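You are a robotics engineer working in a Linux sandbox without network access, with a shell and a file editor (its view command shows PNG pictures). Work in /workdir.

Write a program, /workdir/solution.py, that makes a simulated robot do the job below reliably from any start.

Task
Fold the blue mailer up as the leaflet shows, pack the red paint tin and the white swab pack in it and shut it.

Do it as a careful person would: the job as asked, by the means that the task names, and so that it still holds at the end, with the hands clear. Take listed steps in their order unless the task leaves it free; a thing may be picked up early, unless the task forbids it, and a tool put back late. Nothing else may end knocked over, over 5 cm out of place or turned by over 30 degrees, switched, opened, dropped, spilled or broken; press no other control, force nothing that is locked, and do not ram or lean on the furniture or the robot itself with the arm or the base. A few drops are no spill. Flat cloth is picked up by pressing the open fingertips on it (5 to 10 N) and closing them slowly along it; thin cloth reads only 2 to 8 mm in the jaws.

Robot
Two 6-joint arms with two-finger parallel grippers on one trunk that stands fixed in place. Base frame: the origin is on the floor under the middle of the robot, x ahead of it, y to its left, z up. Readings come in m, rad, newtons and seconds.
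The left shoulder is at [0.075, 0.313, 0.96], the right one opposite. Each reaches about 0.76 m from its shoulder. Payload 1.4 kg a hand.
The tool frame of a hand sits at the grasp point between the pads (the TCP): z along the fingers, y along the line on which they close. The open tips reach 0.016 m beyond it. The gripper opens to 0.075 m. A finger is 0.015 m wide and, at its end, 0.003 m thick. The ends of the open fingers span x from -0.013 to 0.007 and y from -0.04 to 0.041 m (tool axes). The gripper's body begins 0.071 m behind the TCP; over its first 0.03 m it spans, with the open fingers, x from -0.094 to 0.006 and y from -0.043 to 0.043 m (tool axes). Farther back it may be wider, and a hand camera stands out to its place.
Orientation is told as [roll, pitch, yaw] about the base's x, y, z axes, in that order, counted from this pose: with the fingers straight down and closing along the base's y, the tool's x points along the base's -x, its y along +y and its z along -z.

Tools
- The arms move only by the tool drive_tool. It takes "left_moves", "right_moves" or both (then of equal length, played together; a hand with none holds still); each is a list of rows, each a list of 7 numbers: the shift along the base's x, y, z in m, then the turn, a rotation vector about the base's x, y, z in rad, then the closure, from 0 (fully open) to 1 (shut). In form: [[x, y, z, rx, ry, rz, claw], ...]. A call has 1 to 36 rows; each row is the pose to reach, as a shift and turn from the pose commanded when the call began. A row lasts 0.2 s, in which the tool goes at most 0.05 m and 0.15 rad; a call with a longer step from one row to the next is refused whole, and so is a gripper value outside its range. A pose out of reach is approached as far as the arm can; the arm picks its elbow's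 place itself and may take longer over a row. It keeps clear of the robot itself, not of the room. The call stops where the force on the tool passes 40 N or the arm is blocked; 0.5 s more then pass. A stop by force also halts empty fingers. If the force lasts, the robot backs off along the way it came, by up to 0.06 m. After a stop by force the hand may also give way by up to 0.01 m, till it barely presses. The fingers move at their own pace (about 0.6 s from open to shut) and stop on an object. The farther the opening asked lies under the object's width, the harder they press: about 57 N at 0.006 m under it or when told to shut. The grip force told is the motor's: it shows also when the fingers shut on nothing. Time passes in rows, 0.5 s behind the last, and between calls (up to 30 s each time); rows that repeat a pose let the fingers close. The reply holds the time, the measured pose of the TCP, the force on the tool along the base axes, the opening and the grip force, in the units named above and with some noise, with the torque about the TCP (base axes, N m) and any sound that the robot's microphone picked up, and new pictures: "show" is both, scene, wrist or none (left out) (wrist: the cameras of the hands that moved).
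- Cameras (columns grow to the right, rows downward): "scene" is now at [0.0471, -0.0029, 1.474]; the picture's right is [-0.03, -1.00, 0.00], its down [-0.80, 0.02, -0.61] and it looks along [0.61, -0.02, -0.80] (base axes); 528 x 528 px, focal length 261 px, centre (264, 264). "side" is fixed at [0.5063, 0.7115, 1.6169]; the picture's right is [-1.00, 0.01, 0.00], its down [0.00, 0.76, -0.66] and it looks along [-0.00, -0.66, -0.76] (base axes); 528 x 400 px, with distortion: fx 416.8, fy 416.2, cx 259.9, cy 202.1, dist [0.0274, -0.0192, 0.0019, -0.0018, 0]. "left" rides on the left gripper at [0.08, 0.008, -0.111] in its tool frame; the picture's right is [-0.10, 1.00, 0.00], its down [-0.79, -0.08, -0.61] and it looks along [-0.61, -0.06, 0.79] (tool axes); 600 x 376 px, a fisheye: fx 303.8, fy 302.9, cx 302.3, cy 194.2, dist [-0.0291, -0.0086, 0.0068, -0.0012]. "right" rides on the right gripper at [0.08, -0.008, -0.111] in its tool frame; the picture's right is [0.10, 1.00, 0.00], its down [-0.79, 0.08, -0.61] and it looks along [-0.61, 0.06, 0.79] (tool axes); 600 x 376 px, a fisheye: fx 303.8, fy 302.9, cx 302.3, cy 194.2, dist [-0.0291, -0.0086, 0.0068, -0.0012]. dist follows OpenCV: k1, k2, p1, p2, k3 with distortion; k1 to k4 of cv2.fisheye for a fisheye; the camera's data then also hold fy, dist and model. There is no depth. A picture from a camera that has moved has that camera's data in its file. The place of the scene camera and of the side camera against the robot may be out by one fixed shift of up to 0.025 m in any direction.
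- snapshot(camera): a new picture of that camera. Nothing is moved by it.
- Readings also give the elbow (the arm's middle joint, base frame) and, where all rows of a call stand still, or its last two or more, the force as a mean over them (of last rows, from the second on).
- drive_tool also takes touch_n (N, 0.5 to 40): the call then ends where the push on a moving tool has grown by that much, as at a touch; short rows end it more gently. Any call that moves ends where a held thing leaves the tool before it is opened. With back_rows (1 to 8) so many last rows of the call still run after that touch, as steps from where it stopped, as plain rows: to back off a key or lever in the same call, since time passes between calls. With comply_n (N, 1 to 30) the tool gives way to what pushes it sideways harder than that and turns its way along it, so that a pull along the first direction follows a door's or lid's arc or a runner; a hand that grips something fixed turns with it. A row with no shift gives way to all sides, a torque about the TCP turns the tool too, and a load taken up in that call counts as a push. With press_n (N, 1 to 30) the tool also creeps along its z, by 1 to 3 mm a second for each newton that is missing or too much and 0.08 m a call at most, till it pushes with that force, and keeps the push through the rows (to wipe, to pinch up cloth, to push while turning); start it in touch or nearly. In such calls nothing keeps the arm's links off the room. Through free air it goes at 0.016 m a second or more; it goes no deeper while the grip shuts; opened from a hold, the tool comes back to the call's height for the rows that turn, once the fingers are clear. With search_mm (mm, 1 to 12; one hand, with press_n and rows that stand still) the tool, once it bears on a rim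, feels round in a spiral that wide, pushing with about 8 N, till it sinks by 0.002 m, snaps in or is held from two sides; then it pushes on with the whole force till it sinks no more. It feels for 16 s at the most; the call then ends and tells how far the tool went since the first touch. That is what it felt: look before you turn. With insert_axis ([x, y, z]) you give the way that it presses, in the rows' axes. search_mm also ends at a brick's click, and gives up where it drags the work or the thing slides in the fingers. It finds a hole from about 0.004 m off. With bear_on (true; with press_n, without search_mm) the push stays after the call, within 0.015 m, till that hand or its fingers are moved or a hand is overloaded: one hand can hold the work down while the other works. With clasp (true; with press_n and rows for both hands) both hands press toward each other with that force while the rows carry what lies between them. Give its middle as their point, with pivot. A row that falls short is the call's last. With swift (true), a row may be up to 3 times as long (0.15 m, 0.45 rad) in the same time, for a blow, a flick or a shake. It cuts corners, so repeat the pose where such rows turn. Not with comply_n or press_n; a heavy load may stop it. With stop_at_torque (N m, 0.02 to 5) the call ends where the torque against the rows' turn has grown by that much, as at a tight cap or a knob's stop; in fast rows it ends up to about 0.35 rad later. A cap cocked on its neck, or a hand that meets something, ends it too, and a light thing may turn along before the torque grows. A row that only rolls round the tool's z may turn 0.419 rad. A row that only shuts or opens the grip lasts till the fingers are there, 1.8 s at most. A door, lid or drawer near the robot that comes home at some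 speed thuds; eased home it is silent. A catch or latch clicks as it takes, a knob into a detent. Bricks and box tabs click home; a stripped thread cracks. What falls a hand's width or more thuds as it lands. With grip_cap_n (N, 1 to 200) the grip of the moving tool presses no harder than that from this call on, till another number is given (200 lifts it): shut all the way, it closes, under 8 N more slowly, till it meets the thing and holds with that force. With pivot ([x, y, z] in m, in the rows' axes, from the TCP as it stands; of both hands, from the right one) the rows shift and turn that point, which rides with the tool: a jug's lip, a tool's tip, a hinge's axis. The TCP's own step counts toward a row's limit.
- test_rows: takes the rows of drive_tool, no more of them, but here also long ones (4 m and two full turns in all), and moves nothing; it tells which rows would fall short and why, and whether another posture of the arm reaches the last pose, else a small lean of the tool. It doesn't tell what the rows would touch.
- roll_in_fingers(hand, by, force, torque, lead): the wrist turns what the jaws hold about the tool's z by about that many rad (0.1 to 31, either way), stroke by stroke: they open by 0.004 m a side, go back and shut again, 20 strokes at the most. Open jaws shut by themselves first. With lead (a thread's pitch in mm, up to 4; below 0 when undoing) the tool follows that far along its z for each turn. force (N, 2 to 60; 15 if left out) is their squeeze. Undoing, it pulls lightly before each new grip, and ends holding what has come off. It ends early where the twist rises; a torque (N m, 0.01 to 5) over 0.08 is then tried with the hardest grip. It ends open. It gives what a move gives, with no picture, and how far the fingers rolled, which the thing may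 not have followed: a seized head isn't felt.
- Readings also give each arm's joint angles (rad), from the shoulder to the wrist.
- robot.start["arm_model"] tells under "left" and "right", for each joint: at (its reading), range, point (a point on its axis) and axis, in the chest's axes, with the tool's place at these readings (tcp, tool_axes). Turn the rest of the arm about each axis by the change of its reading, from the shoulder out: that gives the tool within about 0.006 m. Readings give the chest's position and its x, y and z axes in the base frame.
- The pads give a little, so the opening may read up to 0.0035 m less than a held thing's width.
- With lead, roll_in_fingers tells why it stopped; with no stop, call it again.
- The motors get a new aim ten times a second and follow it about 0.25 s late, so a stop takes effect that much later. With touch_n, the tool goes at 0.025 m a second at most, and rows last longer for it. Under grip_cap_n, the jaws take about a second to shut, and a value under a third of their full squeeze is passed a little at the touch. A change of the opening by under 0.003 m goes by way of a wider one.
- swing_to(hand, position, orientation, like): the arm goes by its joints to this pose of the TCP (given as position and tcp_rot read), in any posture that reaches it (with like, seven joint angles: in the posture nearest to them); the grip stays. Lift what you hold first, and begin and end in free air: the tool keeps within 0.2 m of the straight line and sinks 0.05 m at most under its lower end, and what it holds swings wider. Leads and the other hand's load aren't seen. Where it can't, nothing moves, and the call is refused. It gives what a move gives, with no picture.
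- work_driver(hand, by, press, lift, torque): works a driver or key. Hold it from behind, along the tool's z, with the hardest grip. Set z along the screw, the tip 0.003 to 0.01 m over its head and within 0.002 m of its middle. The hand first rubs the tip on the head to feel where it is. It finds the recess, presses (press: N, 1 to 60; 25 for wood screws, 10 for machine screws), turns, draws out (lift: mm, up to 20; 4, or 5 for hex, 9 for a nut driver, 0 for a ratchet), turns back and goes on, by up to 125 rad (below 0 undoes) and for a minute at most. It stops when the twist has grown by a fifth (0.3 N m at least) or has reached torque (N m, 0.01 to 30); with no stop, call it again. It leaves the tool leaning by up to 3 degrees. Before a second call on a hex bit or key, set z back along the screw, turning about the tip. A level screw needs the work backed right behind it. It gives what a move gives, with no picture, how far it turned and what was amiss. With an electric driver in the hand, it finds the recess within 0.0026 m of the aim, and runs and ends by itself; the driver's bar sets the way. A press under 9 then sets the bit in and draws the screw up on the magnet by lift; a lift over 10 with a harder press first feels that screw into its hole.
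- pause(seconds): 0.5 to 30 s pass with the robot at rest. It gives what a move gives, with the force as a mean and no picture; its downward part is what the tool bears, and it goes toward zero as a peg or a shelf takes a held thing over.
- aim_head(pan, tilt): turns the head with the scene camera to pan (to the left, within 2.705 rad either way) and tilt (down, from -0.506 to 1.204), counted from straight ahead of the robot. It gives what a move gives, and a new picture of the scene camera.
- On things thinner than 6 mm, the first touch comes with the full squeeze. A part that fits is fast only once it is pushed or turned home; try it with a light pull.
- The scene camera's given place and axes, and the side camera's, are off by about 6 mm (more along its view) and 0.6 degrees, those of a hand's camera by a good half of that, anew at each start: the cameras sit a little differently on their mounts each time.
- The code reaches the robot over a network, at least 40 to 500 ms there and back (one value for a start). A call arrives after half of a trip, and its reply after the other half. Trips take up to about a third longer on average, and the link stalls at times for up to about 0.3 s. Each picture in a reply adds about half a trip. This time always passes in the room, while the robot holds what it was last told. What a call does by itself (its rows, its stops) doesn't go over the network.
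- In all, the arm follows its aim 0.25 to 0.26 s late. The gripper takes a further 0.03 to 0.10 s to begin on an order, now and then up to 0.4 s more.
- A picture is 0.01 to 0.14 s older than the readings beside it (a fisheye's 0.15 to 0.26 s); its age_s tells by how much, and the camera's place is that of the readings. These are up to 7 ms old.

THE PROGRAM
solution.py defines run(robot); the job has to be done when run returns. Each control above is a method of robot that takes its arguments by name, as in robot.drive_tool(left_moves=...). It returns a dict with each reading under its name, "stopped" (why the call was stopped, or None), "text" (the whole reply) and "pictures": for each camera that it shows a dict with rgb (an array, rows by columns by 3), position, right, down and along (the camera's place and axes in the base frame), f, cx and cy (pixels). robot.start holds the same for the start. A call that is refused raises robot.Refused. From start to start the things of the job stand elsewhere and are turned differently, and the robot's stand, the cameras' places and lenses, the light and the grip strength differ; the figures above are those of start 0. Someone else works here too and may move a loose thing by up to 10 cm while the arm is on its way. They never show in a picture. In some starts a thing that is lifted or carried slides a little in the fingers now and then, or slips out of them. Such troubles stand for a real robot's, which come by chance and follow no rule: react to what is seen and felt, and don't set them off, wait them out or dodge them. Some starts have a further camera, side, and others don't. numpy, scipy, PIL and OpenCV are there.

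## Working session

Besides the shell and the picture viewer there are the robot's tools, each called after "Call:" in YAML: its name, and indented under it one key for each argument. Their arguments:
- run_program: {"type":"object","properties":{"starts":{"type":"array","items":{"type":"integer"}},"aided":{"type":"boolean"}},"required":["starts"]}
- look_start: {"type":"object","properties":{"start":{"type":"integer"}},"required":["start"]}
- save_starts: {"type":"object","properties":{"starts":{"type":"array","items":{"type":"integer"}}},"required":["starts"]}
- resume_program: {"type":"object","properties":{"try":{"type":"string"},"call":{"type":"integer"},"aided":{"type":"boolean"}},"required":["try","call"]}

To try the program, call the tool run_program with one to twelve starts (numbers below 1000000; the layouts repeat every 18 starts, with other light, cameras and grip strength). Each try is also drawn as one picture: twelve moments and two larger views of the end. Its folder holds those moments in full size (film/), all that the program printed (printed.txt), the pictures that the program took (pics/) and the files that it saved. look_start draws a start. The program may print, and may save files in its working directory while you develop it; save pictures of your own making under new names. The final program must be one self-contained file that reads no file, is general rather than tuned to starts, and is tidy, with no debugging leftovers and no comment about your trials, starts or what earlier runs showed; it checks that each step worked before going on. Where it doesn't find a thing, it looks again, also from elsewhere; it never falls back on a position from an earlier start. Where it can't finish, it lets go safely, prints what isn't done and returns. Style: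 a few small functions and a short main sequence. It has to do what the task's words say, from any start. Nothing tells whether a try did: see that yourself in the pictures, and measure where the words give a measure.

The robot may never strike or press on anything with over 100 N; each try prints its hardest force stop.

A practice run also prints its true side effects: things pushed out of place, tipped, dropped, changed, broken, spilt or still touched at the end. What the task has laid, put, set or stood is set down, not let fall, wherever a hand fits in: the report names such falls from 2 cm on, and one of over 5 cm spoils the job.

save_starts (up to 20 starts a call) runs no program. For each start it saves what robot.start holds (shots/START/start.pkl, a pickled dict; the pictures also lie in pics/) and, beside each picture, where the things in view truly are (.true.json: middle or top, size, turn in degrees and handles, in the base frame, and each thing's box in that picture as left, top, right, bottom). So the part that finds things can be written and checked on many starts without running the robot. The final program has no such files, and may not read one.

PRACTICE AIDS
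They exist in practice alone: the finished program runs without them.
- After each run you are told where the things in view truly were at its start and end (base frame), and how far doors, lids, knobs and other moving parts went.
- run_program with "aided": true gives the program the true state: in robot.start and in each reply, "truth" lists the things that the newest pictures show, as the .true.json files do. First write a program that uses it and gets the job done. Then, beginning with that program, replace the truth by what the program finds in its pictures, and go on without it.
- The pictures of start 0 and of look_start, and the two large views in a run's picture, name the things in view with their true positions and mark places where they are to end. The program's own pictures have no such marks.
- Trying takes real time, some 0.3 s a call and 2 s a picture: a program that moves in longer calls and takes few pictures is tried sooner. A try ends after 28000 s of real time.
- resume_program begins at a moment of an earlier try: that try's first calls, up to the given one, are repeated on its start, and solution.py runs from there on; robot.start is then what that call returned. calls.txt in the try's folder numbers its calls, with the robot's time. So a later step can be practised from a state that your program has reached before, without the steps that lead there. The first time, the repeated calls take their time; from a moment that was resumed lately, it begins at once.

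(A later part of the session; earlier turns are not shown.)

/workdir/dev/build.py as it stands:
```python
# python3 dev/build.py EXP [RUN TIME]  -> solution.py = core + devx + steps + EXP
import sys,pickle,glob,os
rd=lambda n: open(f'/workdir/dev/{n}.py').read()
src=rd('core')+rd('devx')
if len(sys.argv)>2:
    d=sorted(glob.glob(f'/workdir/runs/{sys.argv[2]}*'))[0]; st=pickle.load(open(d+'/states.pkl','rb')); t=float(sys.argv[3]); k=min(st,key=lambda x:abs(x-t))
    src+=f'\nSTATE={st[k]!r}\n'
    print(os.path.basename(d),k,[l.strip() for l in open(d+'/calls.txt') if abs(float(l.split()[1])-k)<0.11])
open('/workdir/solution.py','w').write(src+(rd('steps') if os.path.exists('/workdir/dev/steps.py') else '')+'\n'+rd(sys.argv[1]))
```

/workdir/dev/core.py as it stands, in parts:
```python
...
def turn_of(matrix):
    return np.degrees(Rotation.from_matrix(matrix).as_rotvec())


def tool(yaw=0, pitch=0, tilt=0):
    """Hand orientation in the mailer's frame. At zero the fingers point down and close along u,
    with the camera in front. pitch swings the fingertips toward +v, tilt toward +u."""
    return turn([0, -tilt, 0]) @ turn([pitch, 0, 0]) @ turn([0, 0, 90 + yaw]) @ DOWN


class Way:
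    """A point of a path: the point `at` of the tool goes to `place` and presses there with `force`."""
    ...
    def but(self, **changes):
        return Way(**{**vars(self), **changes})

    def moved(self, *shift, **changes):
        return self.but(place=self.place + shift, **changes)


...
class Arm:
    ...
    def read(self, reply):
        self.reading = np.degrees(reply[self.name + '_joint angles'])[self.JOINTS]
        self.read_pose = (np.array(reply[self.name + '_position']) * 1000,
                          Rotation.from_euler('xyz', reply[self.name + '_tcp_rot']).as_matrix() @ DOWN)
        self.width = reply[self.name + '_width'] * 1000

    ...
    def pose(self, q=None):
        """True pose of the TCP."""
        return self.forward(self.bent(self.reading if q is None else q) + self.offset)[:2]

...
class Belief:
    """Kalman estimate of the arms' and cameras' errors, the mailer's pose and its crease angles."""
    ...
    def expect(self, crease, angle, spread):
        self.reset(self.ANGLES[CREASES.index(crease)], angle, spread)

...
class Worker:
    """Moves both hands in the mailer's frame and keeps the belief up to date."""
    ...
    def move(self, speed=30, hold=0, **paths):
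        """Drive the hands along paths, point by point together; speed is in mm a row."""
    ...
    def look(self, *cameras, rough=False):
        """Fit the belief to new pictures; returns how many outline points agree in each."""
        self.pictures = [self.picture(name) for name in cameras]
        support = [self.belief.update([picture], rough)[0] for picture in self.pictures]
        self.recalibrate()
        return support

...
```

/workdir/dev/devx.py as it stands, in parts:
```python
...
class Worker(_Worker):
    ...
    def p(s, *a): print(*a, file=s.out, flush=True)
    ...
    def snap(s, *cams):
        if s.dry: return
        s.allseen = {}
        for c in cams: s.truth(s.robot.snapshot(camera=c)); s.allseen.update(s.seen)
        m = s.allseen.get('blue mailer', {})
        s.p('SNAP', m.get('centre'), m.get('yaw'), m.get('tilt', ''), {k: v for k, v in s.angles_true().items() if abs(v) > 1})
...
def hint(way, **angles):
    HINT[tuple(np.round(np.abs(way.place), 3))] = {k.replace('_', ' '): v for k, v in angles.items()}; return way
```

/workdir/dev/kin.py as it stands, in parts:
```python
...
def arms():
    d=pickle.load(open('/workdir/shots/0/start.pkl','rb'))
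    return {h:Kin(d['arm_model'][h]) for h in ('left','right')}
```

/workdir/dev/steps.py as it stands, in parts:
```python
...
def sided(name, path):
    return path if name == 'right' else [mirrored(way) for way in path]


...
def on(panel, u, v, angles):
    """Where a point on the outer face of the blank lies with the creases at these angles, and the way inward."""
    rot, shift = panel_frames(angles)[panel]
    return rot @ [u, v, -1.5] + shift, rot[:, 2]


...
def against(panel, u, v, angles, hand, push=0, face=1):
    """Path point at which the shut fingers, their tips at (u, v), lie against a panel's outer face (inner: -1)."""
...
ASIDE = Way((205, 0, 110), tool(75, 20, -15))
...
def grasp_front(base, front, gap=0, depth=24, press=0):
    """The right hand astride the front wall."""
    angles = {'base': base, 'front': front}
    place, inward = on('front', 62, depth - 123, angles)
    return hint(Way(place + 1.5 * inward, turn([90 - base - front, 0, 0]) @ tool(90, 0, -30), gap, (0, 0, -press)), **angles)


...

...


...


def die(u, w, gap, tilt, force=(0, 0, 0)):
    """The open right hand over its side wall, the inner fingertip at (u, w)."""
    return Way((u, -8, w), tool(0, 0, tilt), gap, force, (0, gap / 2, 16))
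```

View /workdir/pics/a.png

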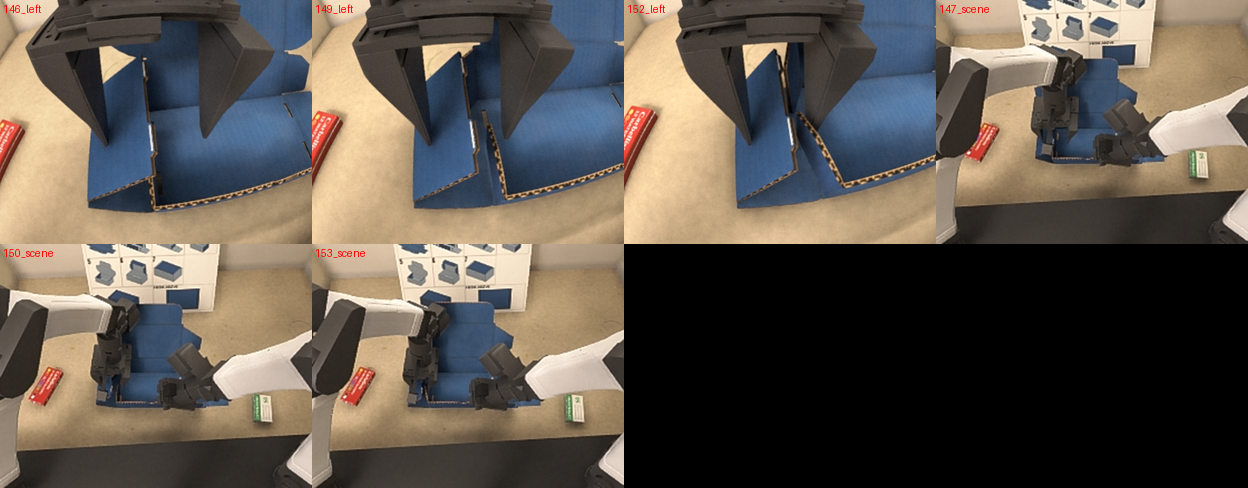

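```bash
cd /workdir
python3 - <<'EOF'
s=open('dev/steps.py').read()
s=s.replace('''def side_way(outer, top, tilt, push, v=-20, base=0):
    return against('right inner', 212, v, {'right outer': outer, 'right top': top, 'base': base}, tool(0, 0, tilt), push)
''','''def side_way(outer, top, tilt, push, v=-20, gap=0):
    way = against('right inner', 212, v, {'right outer': outer, 'right top': top}, tool(0, 0, tilt), push)
    return way.but(gap=gap, at=(0, gap / 2, 16))


def track(worker, name, way):
    """The mailer has gone along with the hand that holds it at this path point."""
    belief, (place, hand) = worker.belief, worker.arms[name].pose()
    belief.mean[Belief.POSE[3]] += turn_of(hand @ (belief.frame()[1] @ way.hand).T)[2]
    origin, frame = belief.frame()
    belief.mean[Belief.POSE[:2]] += (place + hand @ way.at - origin - frame @ way.place)[:2]
    worker.p('TRACK', belief.mean[Belief.POSE])
''')
open('dev/steps.py','w').write(s)
EOF
cat > dev/e12.py <<'EOF'
def run(robot):
    w=Worker(robot); B=w.belief; L=lambda p: sided('left',p)
    if w.dry:
        B.expect('right wing',27,5); B.expect('back',72,1); B.expect('front',84,1); B.expect('left front ear',90,1); B.expect('left back ear',90,1); B.expect('left outer',90,1)
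        w.move(left=L([side_way(90,0,-30,1.5)]), right=[grasp_front(0,84)])
    track(w,'right',grasp_front(0,84))
    w.move(speed=8, left=L([side_way(92,a,t,2.5,-10,g) for a,t,g in ((10,-28,40),(25,-25,72),(45,-22,72),(60,-20,72),(75,-17,72),(90,-14,72))]))
    w.snap('left','scene')
    for part in ([die(52,57,60,-8,(0,0,-2.5)),die(58,45,50,-3,(1,0,-2.5))], [die(66,30,38,0,(1,0,-2))], [die(76,24,26,0)], [die(83,22,18,0)], [die(87,22,13,0)], [die(90,22,8,0)]):
        w.move(speed=6, left=L(part), hold=1)
        w.snap('left','scene')
    w.move(speed=(6,15), left=L([die(75,22,40,0), die(75,90,40,0), ASIDE]))
    w.snap('left','scene')
EOF
python3 dev/build.py e12 040 192.7; python3 dev/dry.py 10 c x=354 | grep hands
```

```text
040_start10 192.7 ['99 192.7 s drive_tool']
```

Call:
resume_program:
  try: "040_start10"
  call: 99
  aided: true

```text
start 10: the program ran to its end; ended at 223 s after 24 calls; force stops 0; side effects: kit box front is still touched; picture: runs/042_start10/film.png
truly, at the start (base frame, m): blue mailer middle [0.344, -0.004, 0.741], turned -76.0 degrees; red paint tin middle [0.382, 0.308, 0.749], turned 156.0 degrees; blue mailer inside top [0.348, -0.003, 0.743], turned -76.0 degrees; white swab pack middle [0.27, -0.332, 0.75], turned -10.0 degrees; blue mailer right wall top middle [0.385, -0.166, 0.741], turned to 0.0 degrees (shut 90.0, open 0.0); blue mailer right inner wall middle [0.394, -0.2, 0.741], turned to 0.0 degrees (shut 90.0, open 0.0); blue mailer right outer wall middle [0.376, -0.131, 0.741], turned to -0.0 degrees (shut 90.0, open 0.0); blue mailer right front ear middle [0.287, -0.144, 0.741], turned to -0.0 degrees (shut 90.0, open 0.0); blue mailer right back ear middle [0.461, -0.1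, 0.741], turned to 0.0 degrees (shut 90.0, open 0.0); blue mailer left front ear middle [0.227, 0.091, 0.741], turned to -0.0 degrees (shut 90.0, open 0.0); blue mailer left outer wall middle [0.312, 0.123, 0.741], turned to -0.0 degrees (shut 90.0, open 0.0); blue mailer left wall top middle [0.303, 0.157, 0.741], turned to 0.0 degrees (shut 90.0, open 0.0); blue mailer front wall middle [0.256, -0.027, 0.741], turned to 0.0 degrees (shut 90.0, open 0.0); blue mailer left inner wall middle [0.294, 0.192, 0.741], turned to 0.0 degrees (shut 90.0, open 0.0); blue mailer left back ear middle [0.402, 0.135, 0.741], turned to 0.0 degrees (shut 90.0, open 0.0); blue mailer back wall middle [0.433, 0.018, 0.741], turned to -0.0 degrees (shut 90.0, open 0.0)
truly, at the end (base frame, m): blue mailer middle [0.356, -0.009, 0.741], turned -93.0 degrees; red paint tin middle [0.382, 0.308, 0.749], turned 156.0 degrees; blue mailer inside top [0.36, -0.009, 0.743], turned -93.0 degrees; white swab pack middle [0.27, -0.332, 0.75], turned -10.0 degrees; blue mailer right front ear middle [0.286, -0.126, 0.772], turned to 0.0 degrees (shut 90.0, open 0.0); blue mailer front wall middle [0.292, -0.005, 0.773], turned to 82.1 degrees (shut 90.0, open 0.0); blue mailer left wall top middle [0.363, 0.134, 0.793], turned to 29.3 degrees (shut 90.0, open 0.0); blue mailer right outer wall middle [0.349, -0.14, 0.742], turned to 0.3 degrees (shut 90.0, open 0.0); blue mailer left inner wall middle [0.362, 0.108, 0.815], turned to 67.9 degrees (shut 90.0, open 0.0); blue mailer right wall top middle [0.347, -0.175, 0.742], turned to 0.0 degrees (shut 90.0, open 0.0); blue mailer left outer wall middle [0.362, 0.111, 0.766], turned to 48.0 degrees (shut 90.0, open 0.0); blue mailer left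 lid wing middle [0.454, 0.097, 0.86], turned to 0.1 degrees (shut 90.0, open 0.0); blue mailer right back ear middle [0.419, -0.133, 0.771], turned to -4.6 degrees (shut 90.0, open 0.0); blue mailer left front ear middle [0.323, 0.088, 0.776], turned to 89.6 degrees (shut 90.0, open 0.0); blue mailer left back ear middle [0.404, 0.091, 0.778], turned to 73.4 degrees (shut 90.0, open 0.0); blue mailer back wall middle [0.423, -0.012, 0.773], turned to 74.7 degrees (shut 90.0, open 0.0)
truly, parts that move: blue mailer right wall top turns from 90 (shut) to 0 (open) degrees: 0 at the start, 0 to 0 on the way, 0 at the end; blue mailer right inner wall turns from 90 (shut) to 0 (open) degrees: 0 at the start, 0 to 0 on the way, 0 at the end; blue mailer right outer wall turns from 90 (shut) to 0 (open) degrees: -0 at the start, -0 to 0.4 on the way, 0.3 at the end; blue mailer right front ear turns from 90 (shut) to 0 (open) degrees: -0 at the start, -0 to -0 on the way, 0 at the end; blue mailer right back ear turns from 90 (shut) to 0 (open) degrees: 0 at the start, -4.6 to 0 on the way, -4.6 at the end; blue mailer left front ear turns from 90 (shut) to 0 (open) degrees: -0 at the start, -0 to 89.7 on the way, 89.6 at the end; blue mailer left outer wall turns from 90 (shut) to 0 (open) degrees: -0 at the start, -0 to 89.7 on the way, 48 at the end; blue mailer left wall top turns from 90 (shut) to 0 (open) degrees: 0 at the start, 0 to 56.6 on the way, 29.3 at the end
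```

```bash
cd /workdir; cat $(ls -d runs/* | tail -1)/out.txt | cut -c1-260; python3 dev/mon.py last 4 0.65 left@: scene@-4:
```

```text
TRACK [360.8  -5.7 740.6 -92. ]
t=196.6 l at [-44.9 -13.   68.4] err [ 2.1 -2.9  1.1] F [ 0.6  2.6 -3.4] w72.2 
SNAP [0.355, -0.011, 0.741] -93.0 0 {'left top': 56.6, 'left inner': 36.9, 'left front ear': 89.7, 'left outer': 88.5, 'left back ear': 94.7, 'front': 82.5, 'back': 70.6, 'right back ear': -4.5}
t=200.0 l at [-56.3 -11.9  49. ] err [ 1.7 -3.8  4. ] F [ 1.3  2.4 -4.3] w50.6 
SNAP [0.355, -0.01, 0.741] -93.0 0 {'left top': 38.6, 'left inner': 84.9, 'left outer': 88.1, 'left front ear': 89.7, 'left back ear': 88.8, 'front': 82.5, 'back': 70.7, 'right back ear': -4.5}
t=203.8 l at [-60.  -11.1  40.7] err [ 6.1 -3.1 10.8] F [ 1.4  4.1 -7.7] w39.5 
SNAP [0.356, -0.009, 0.742] -93.0 0 {'left inner': 106.1, 'left top': 26.0, 'left outer': 89.2, 'left front ear': 89.6, 'left back ear': 89.2, 'front': 82.1, 'back': 71.2, 'right back ear': -4.5}
t=206.9 l at [-68.8 -11.   40.3] err [ 7.3 -2.9 16.3] F [  0.7   1.3 -11.4] w32.1 
SNAP [0.356, -0.009, 0.741] -93.0 0 {'left inner': 112.8, 'left top': 25.1, 'left outer': 89.7, 'left front ear': 89.6, 'left back ear': 89.4, 'front': 82.1, 'back': 71.9, 'right back ear': -4.5}
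t=209.9 l at [-74.2 -11.   39.9] err [ 8.9 -2.9 17.9] F [ -1.2  -0.9 -12.2] w30.9 
SNAP [0.356, -0.009, 0.741] -93.0 0 {'left inner': 112.7, 'left top': 26.3, 'left outer': 89.6, 'left front ear': 89.6, 'left back ear': 89.4, 'front': 82.1, 'back': 72.7, 'right back ear': -4.5}
t=212.6 l at [-77.9 -10.9  40.2] err [ 9.2 -2.8 18.3] F [ -1.2  -0.9 -10.7] w29.1 
SNAP [0.356, -0.009, 0.741] -93.0 0 {'left inner': 113.2, 'left top': 28.1, 'left outer': 89.6, 'left front ear': 89.6, 'left back ear': 89.4, 'front': 82.1, 'back': 73.5, 'right back ear': -4.5}
t=215.3 l at [-81.1 -11.   40.3] err [ 9.1 -2.8 18.4] F [-0.3 -1.1 -9.9] w27.1 
SNAP [0.356, -0.009, 0.741] -93.0 0 {'left top': 30.1, 'left inner': 113.9, 'left outer': 89.6, 'left front ear': 89.6, 'left back ear': 89.4, 'front': 82.1, 'back': 74.4, 'right back ear': -4.6}
t=221.7 l at [-205.2   -1.   110.1] err [-0.1 -0.9  0.1] F [-2.  -0.8  0.5] w0.0 
SNAP [0.356, -0.009, 0.741] -93.0 0 {'front': 82.1, 'left top': 29.3, 'left inner': 67.9, 'left outer': 48.0, 'right back ear': -4.6, 'left front ear': 89.6, 'left back ear': 73.4, 'back': 74.7}
```

View /workdir/pics/a.png

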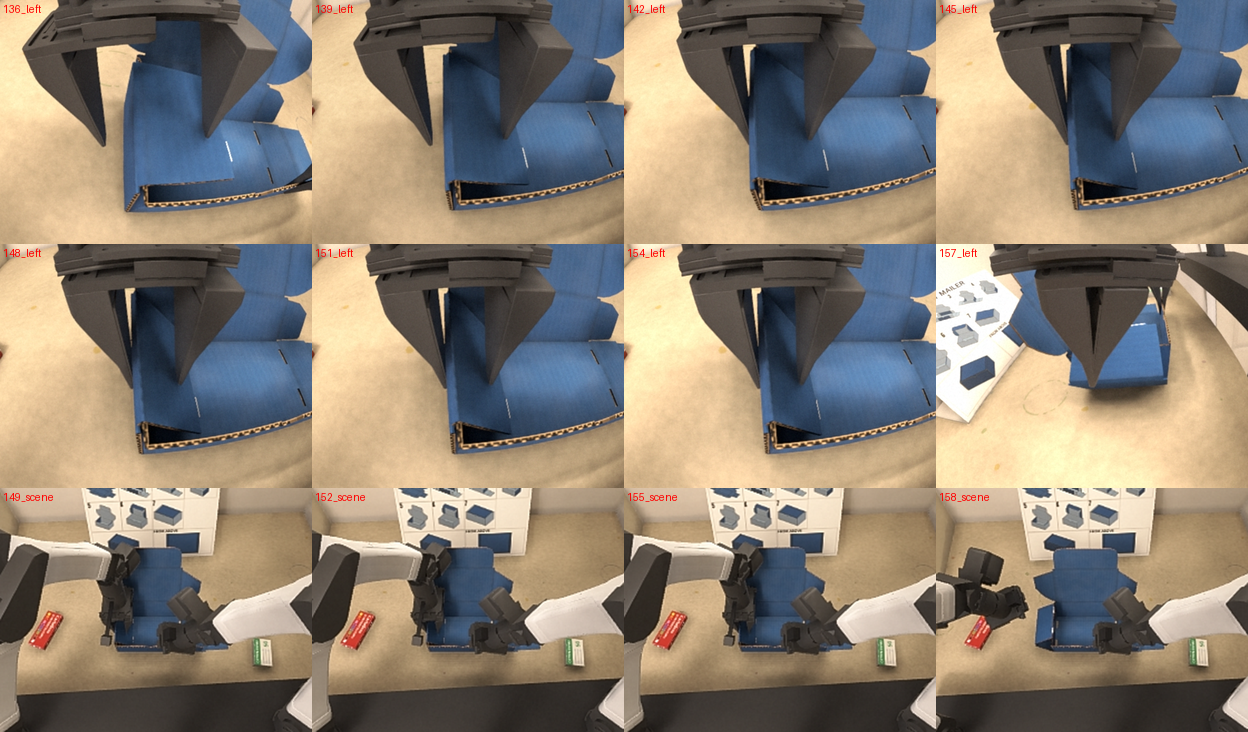

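```bash
cd /workdir
cat >> dev/steps.py <<'EOF'
def hook(outer, tilt, gap, push=1.5):
    """The open right hand, its outer fingertip behind the outer side wall."""
    place, inward = on('right outer', 150, -8, {'right outer': outer})
    return hint(Way(place, tool(0, 0, tilt), gap, push * inward, (0, -gap / 2, 16)), right_outer=outer)


def nudge(slope, wing=0):
    return against('right wing', 120, 190, {'back': slope, 'right wing': wing}, tool(20, -8, -55), 0.5)


EOF
cat > dev/e12.py <<'EOF'
def run(robot):
    w=Worker(robot); B=w.belief; L=lambda p: sided('left',p)
    B.expect('back',75,3); B.expect('front',84,3); B.expect('left front ear',90,1); B.expect('left back ear',72,1); B.expect('left outer',48,5); B.expect('left top',29,5); B.expect('left inner',68,5)
    if w.dry:
        w.move(left=L([ASIDE]), right=[grasp_front(0,84)])
    w.move(speed=6, right=[grasp_front(0,92,press=3)])
    track(w,'right',grasp_front(0,92))
    w.move(speed=(30,20,20,8), left=L([nudge(62).moved(70,-20,10), nudge(62).moved(40,0,0), nudge(62), nudge(75), nudge(94)]))
    w.snap('left','scene')
    w.move(speed=(8,20,30), left=L([nudge(75), nudge(75).moved(80,0,0), hook(40,-60,62,0).moved(50,0,30)]), hold=1)
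    w.look('left','scene')
    w.move(speed=(15,6), left=L([hook(40,-60,62,0),hook(55,-55,62),hook(72,-42,62),hook(90,-27,62)]))
    w.snap('left','scene')
    for part in ([die(50,62,54,-10,(0,0,-2)),die(58,45,46,-3,(1,0,-2.5))], [die(66,30,36,0,(1,0,-2))], [die(76,24,26,0)], [die(83,22,18,0)], [die(87,22,13,0)], [die(90,22,8,0)]):
        w.move(speed=6, left=L(part), hold=1)
        w.snap('left','scene')
    w.move(speed=(6,15), left=L([die(75,22,40,0), die(75,90,40,0), ASIDE]))
    w.snap('left','scene')
EOF
python3 dev/build.py e12 042 221.7; python3 dev/dry.py 10 c x=360 | cut -c1-200
```

```text
042_start10 221.7 ['121 221.7 s drive_tool']
time 33
leg 3 {'l': [-190, 115, 120]} {} [l joint3 3]
leg 4 {'l': [-160, 135, 110]} {} [l joint2 -0]
leg 5 {'l': [-120, 135, 110]} {'back': 62, 'left wing': 0} [l joint2 -0]
t=11.6 l at [-120.    57.8  132.8] err [0. 0. 0.] F [0. 0. 0.] w3 MISS 27
leg 9 {'l': [-200, 104, 125]} {} [l joint3 3]
leg 15 {'l': [-50, -8, 62]} {} [l tip/left outer -5] [l tip/left inner -13] [l finger/left inner -6]
leg 16 {'l': [-58, -8, 45]} {} [l finger/left inner -12]
leg 17 {'l': [-66, -8, 30]} {} [l finger/left inner -13] [l body/lid 2] [l body/left wing 2] [l finger/lid -2] [l finger/left back ear -2] [l finger/left wing -2]
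leg 18 {'l': [-76, -8, 24]} {} [l finger/lid -3] [l finger/left back ear -5] [l finger/left wing -3] [l finger/left inner -13] [l body/lid 1] [l body/left wing 1]
leg 19 {'l': [-83, -8, 22]} {} [l finger/lid -4] [l finger/left back ear -7] [l finger/left wing -4] [l finger/left inner -11] [l body/lid 0] [l body/left wing 0]
leg 20 {'l': [-87, -8, 22]} {} [l tip/left front ear -13] [l finger/lid -4] [l finger/left front ear -6] [l finger/left back ear -6] [l finger/left wing -4] [l finger/left inner -11] [l body/lid 0] [l
leg 21 {'l': [-90, -8, 22]} {} [l tip/left front ear -11] [l finger/lid -4] [l finger/left front ear -7] [l finger/left back ear -4] [l finger/left wing -4] [l finger/left inner -13] [l body/lid 0] [l
leg 22 {'l': [-75, -8, 22]} {} [l finger/lid -4] [l finger/left wing -4] [l finger/left inner -13] [l body/lid 0] [l body/left wing 0]
leg 23 {'l': [-75, -8, 90]} {} [l finger/left inner -12] [l body/lid 4] [l body/left wing 4] [l tip/left inner -11]
```

```bash
cd /workdir; python3 - <<'EOF'
s=open('dev/steps.py').read()
s=s.replace("return against('right wing', 120, 190, {'back': slope, 'right wing': wing}, tool(20, -8, -55), 0.5)","return against('back', 80, 108, {'back': slope}, tool(0, 85 - slope * 0.85, -58) if 0 else tool(0, 0, -58), 1)")
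s=s.replace("return Way((u, -8, w), tool(0, 0, tilt), gap","return Way((u, -5, w), tool(0, 22, tilt), gap")
s=s.replace("on('right outer', 150, -8,","on('right outer', 150, -5,").replace("Way(place, tool(0, 0, tilt), gap, push * inward","Way(place, tool(0, 18, tilt), gap, push * inward")
open('dev/steps.py','w').write(s)
s=open('dev/e12.py').read()
s=s.replace("nudge(62).moved(70,-20,10), nudge(62).moved(40,0,0), nudge(62), nudge(75), nudge(94)","nudge(62).moved(110,0,50), nudge(62).moved(50,10,15), nudge(62), nudge(75), nudge(94)").replace("nudge(75), nudge(75).moved(80,0,0)","nudge(65), nudge(65).moved(110,5,40)")
open('dev/e12.py','w').write(s)
EOF
python3 dev/build.py e12 042 221.7; python3 dev/dry.py 10 c x=360 | cut -c1-200
```

```text
042_start10 221.7 ['121 221.7 s drive_tool']
time 33
leg 5 {'l': [-80, 95, 38]} {'back': 62} [l body/left wing -13] [l finger/left wing -13]
leg 6 {'l': [-80, 83, 46]} {'back': 75} [l finger/left wing -13] [l body/left wing -13]
leg 7 {'l': [-80, 63, 51]} {'back': 94} [l finger/left wing -7] [l body/left wing -11]
leg 8 {'l': [-80, 93, 40]} {'back': 65} [l finger/left wing -13] [l body/left wing -13]
leg 9 {'l': [-190, 98, 80]} {} [l body/left wing 2]
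leg 11 {'l': [-139, -5, 34]} {'left outer': 40} [l tip/left inner -5]
leg 15 {'l': [-50, -5, 62]} {} [l tip/left outer -6] [l tip/left top -3] [l tip/left inner -13] [l finger/left inner -10]
leg 16 {'l': [-58, -5, 45]} {} [l finger/left inner -13]
leg 17 {'l': [-66, -5, 30]} {} [l finger/left inner -13]
leg 18 {'l': [-76, -5, 24]} {} [l finger/left inner -13]
leg 19 {'l': [-83, -5, 22]} {} [l finger/left inner -13]
leg 20 {'l': [-87, -5, 22]} {} [l tip/left front ear -13] [l finger/left front ear -6] [l finger/left inner -13]
leg 21 {'l': [-90, -5, 22]} {} [l tip/left front ear -11] [l finger/left front ear -7] [l finger/left inner -13]
leg 22 {'l': [-75, -5, 22]} {} [l tip/left outer -4] [l finger/left inner -13]
leg 23 {'l': [-75, -5, 90]} {} [l finger/left inner -13] [l tip/left inner -13]
```

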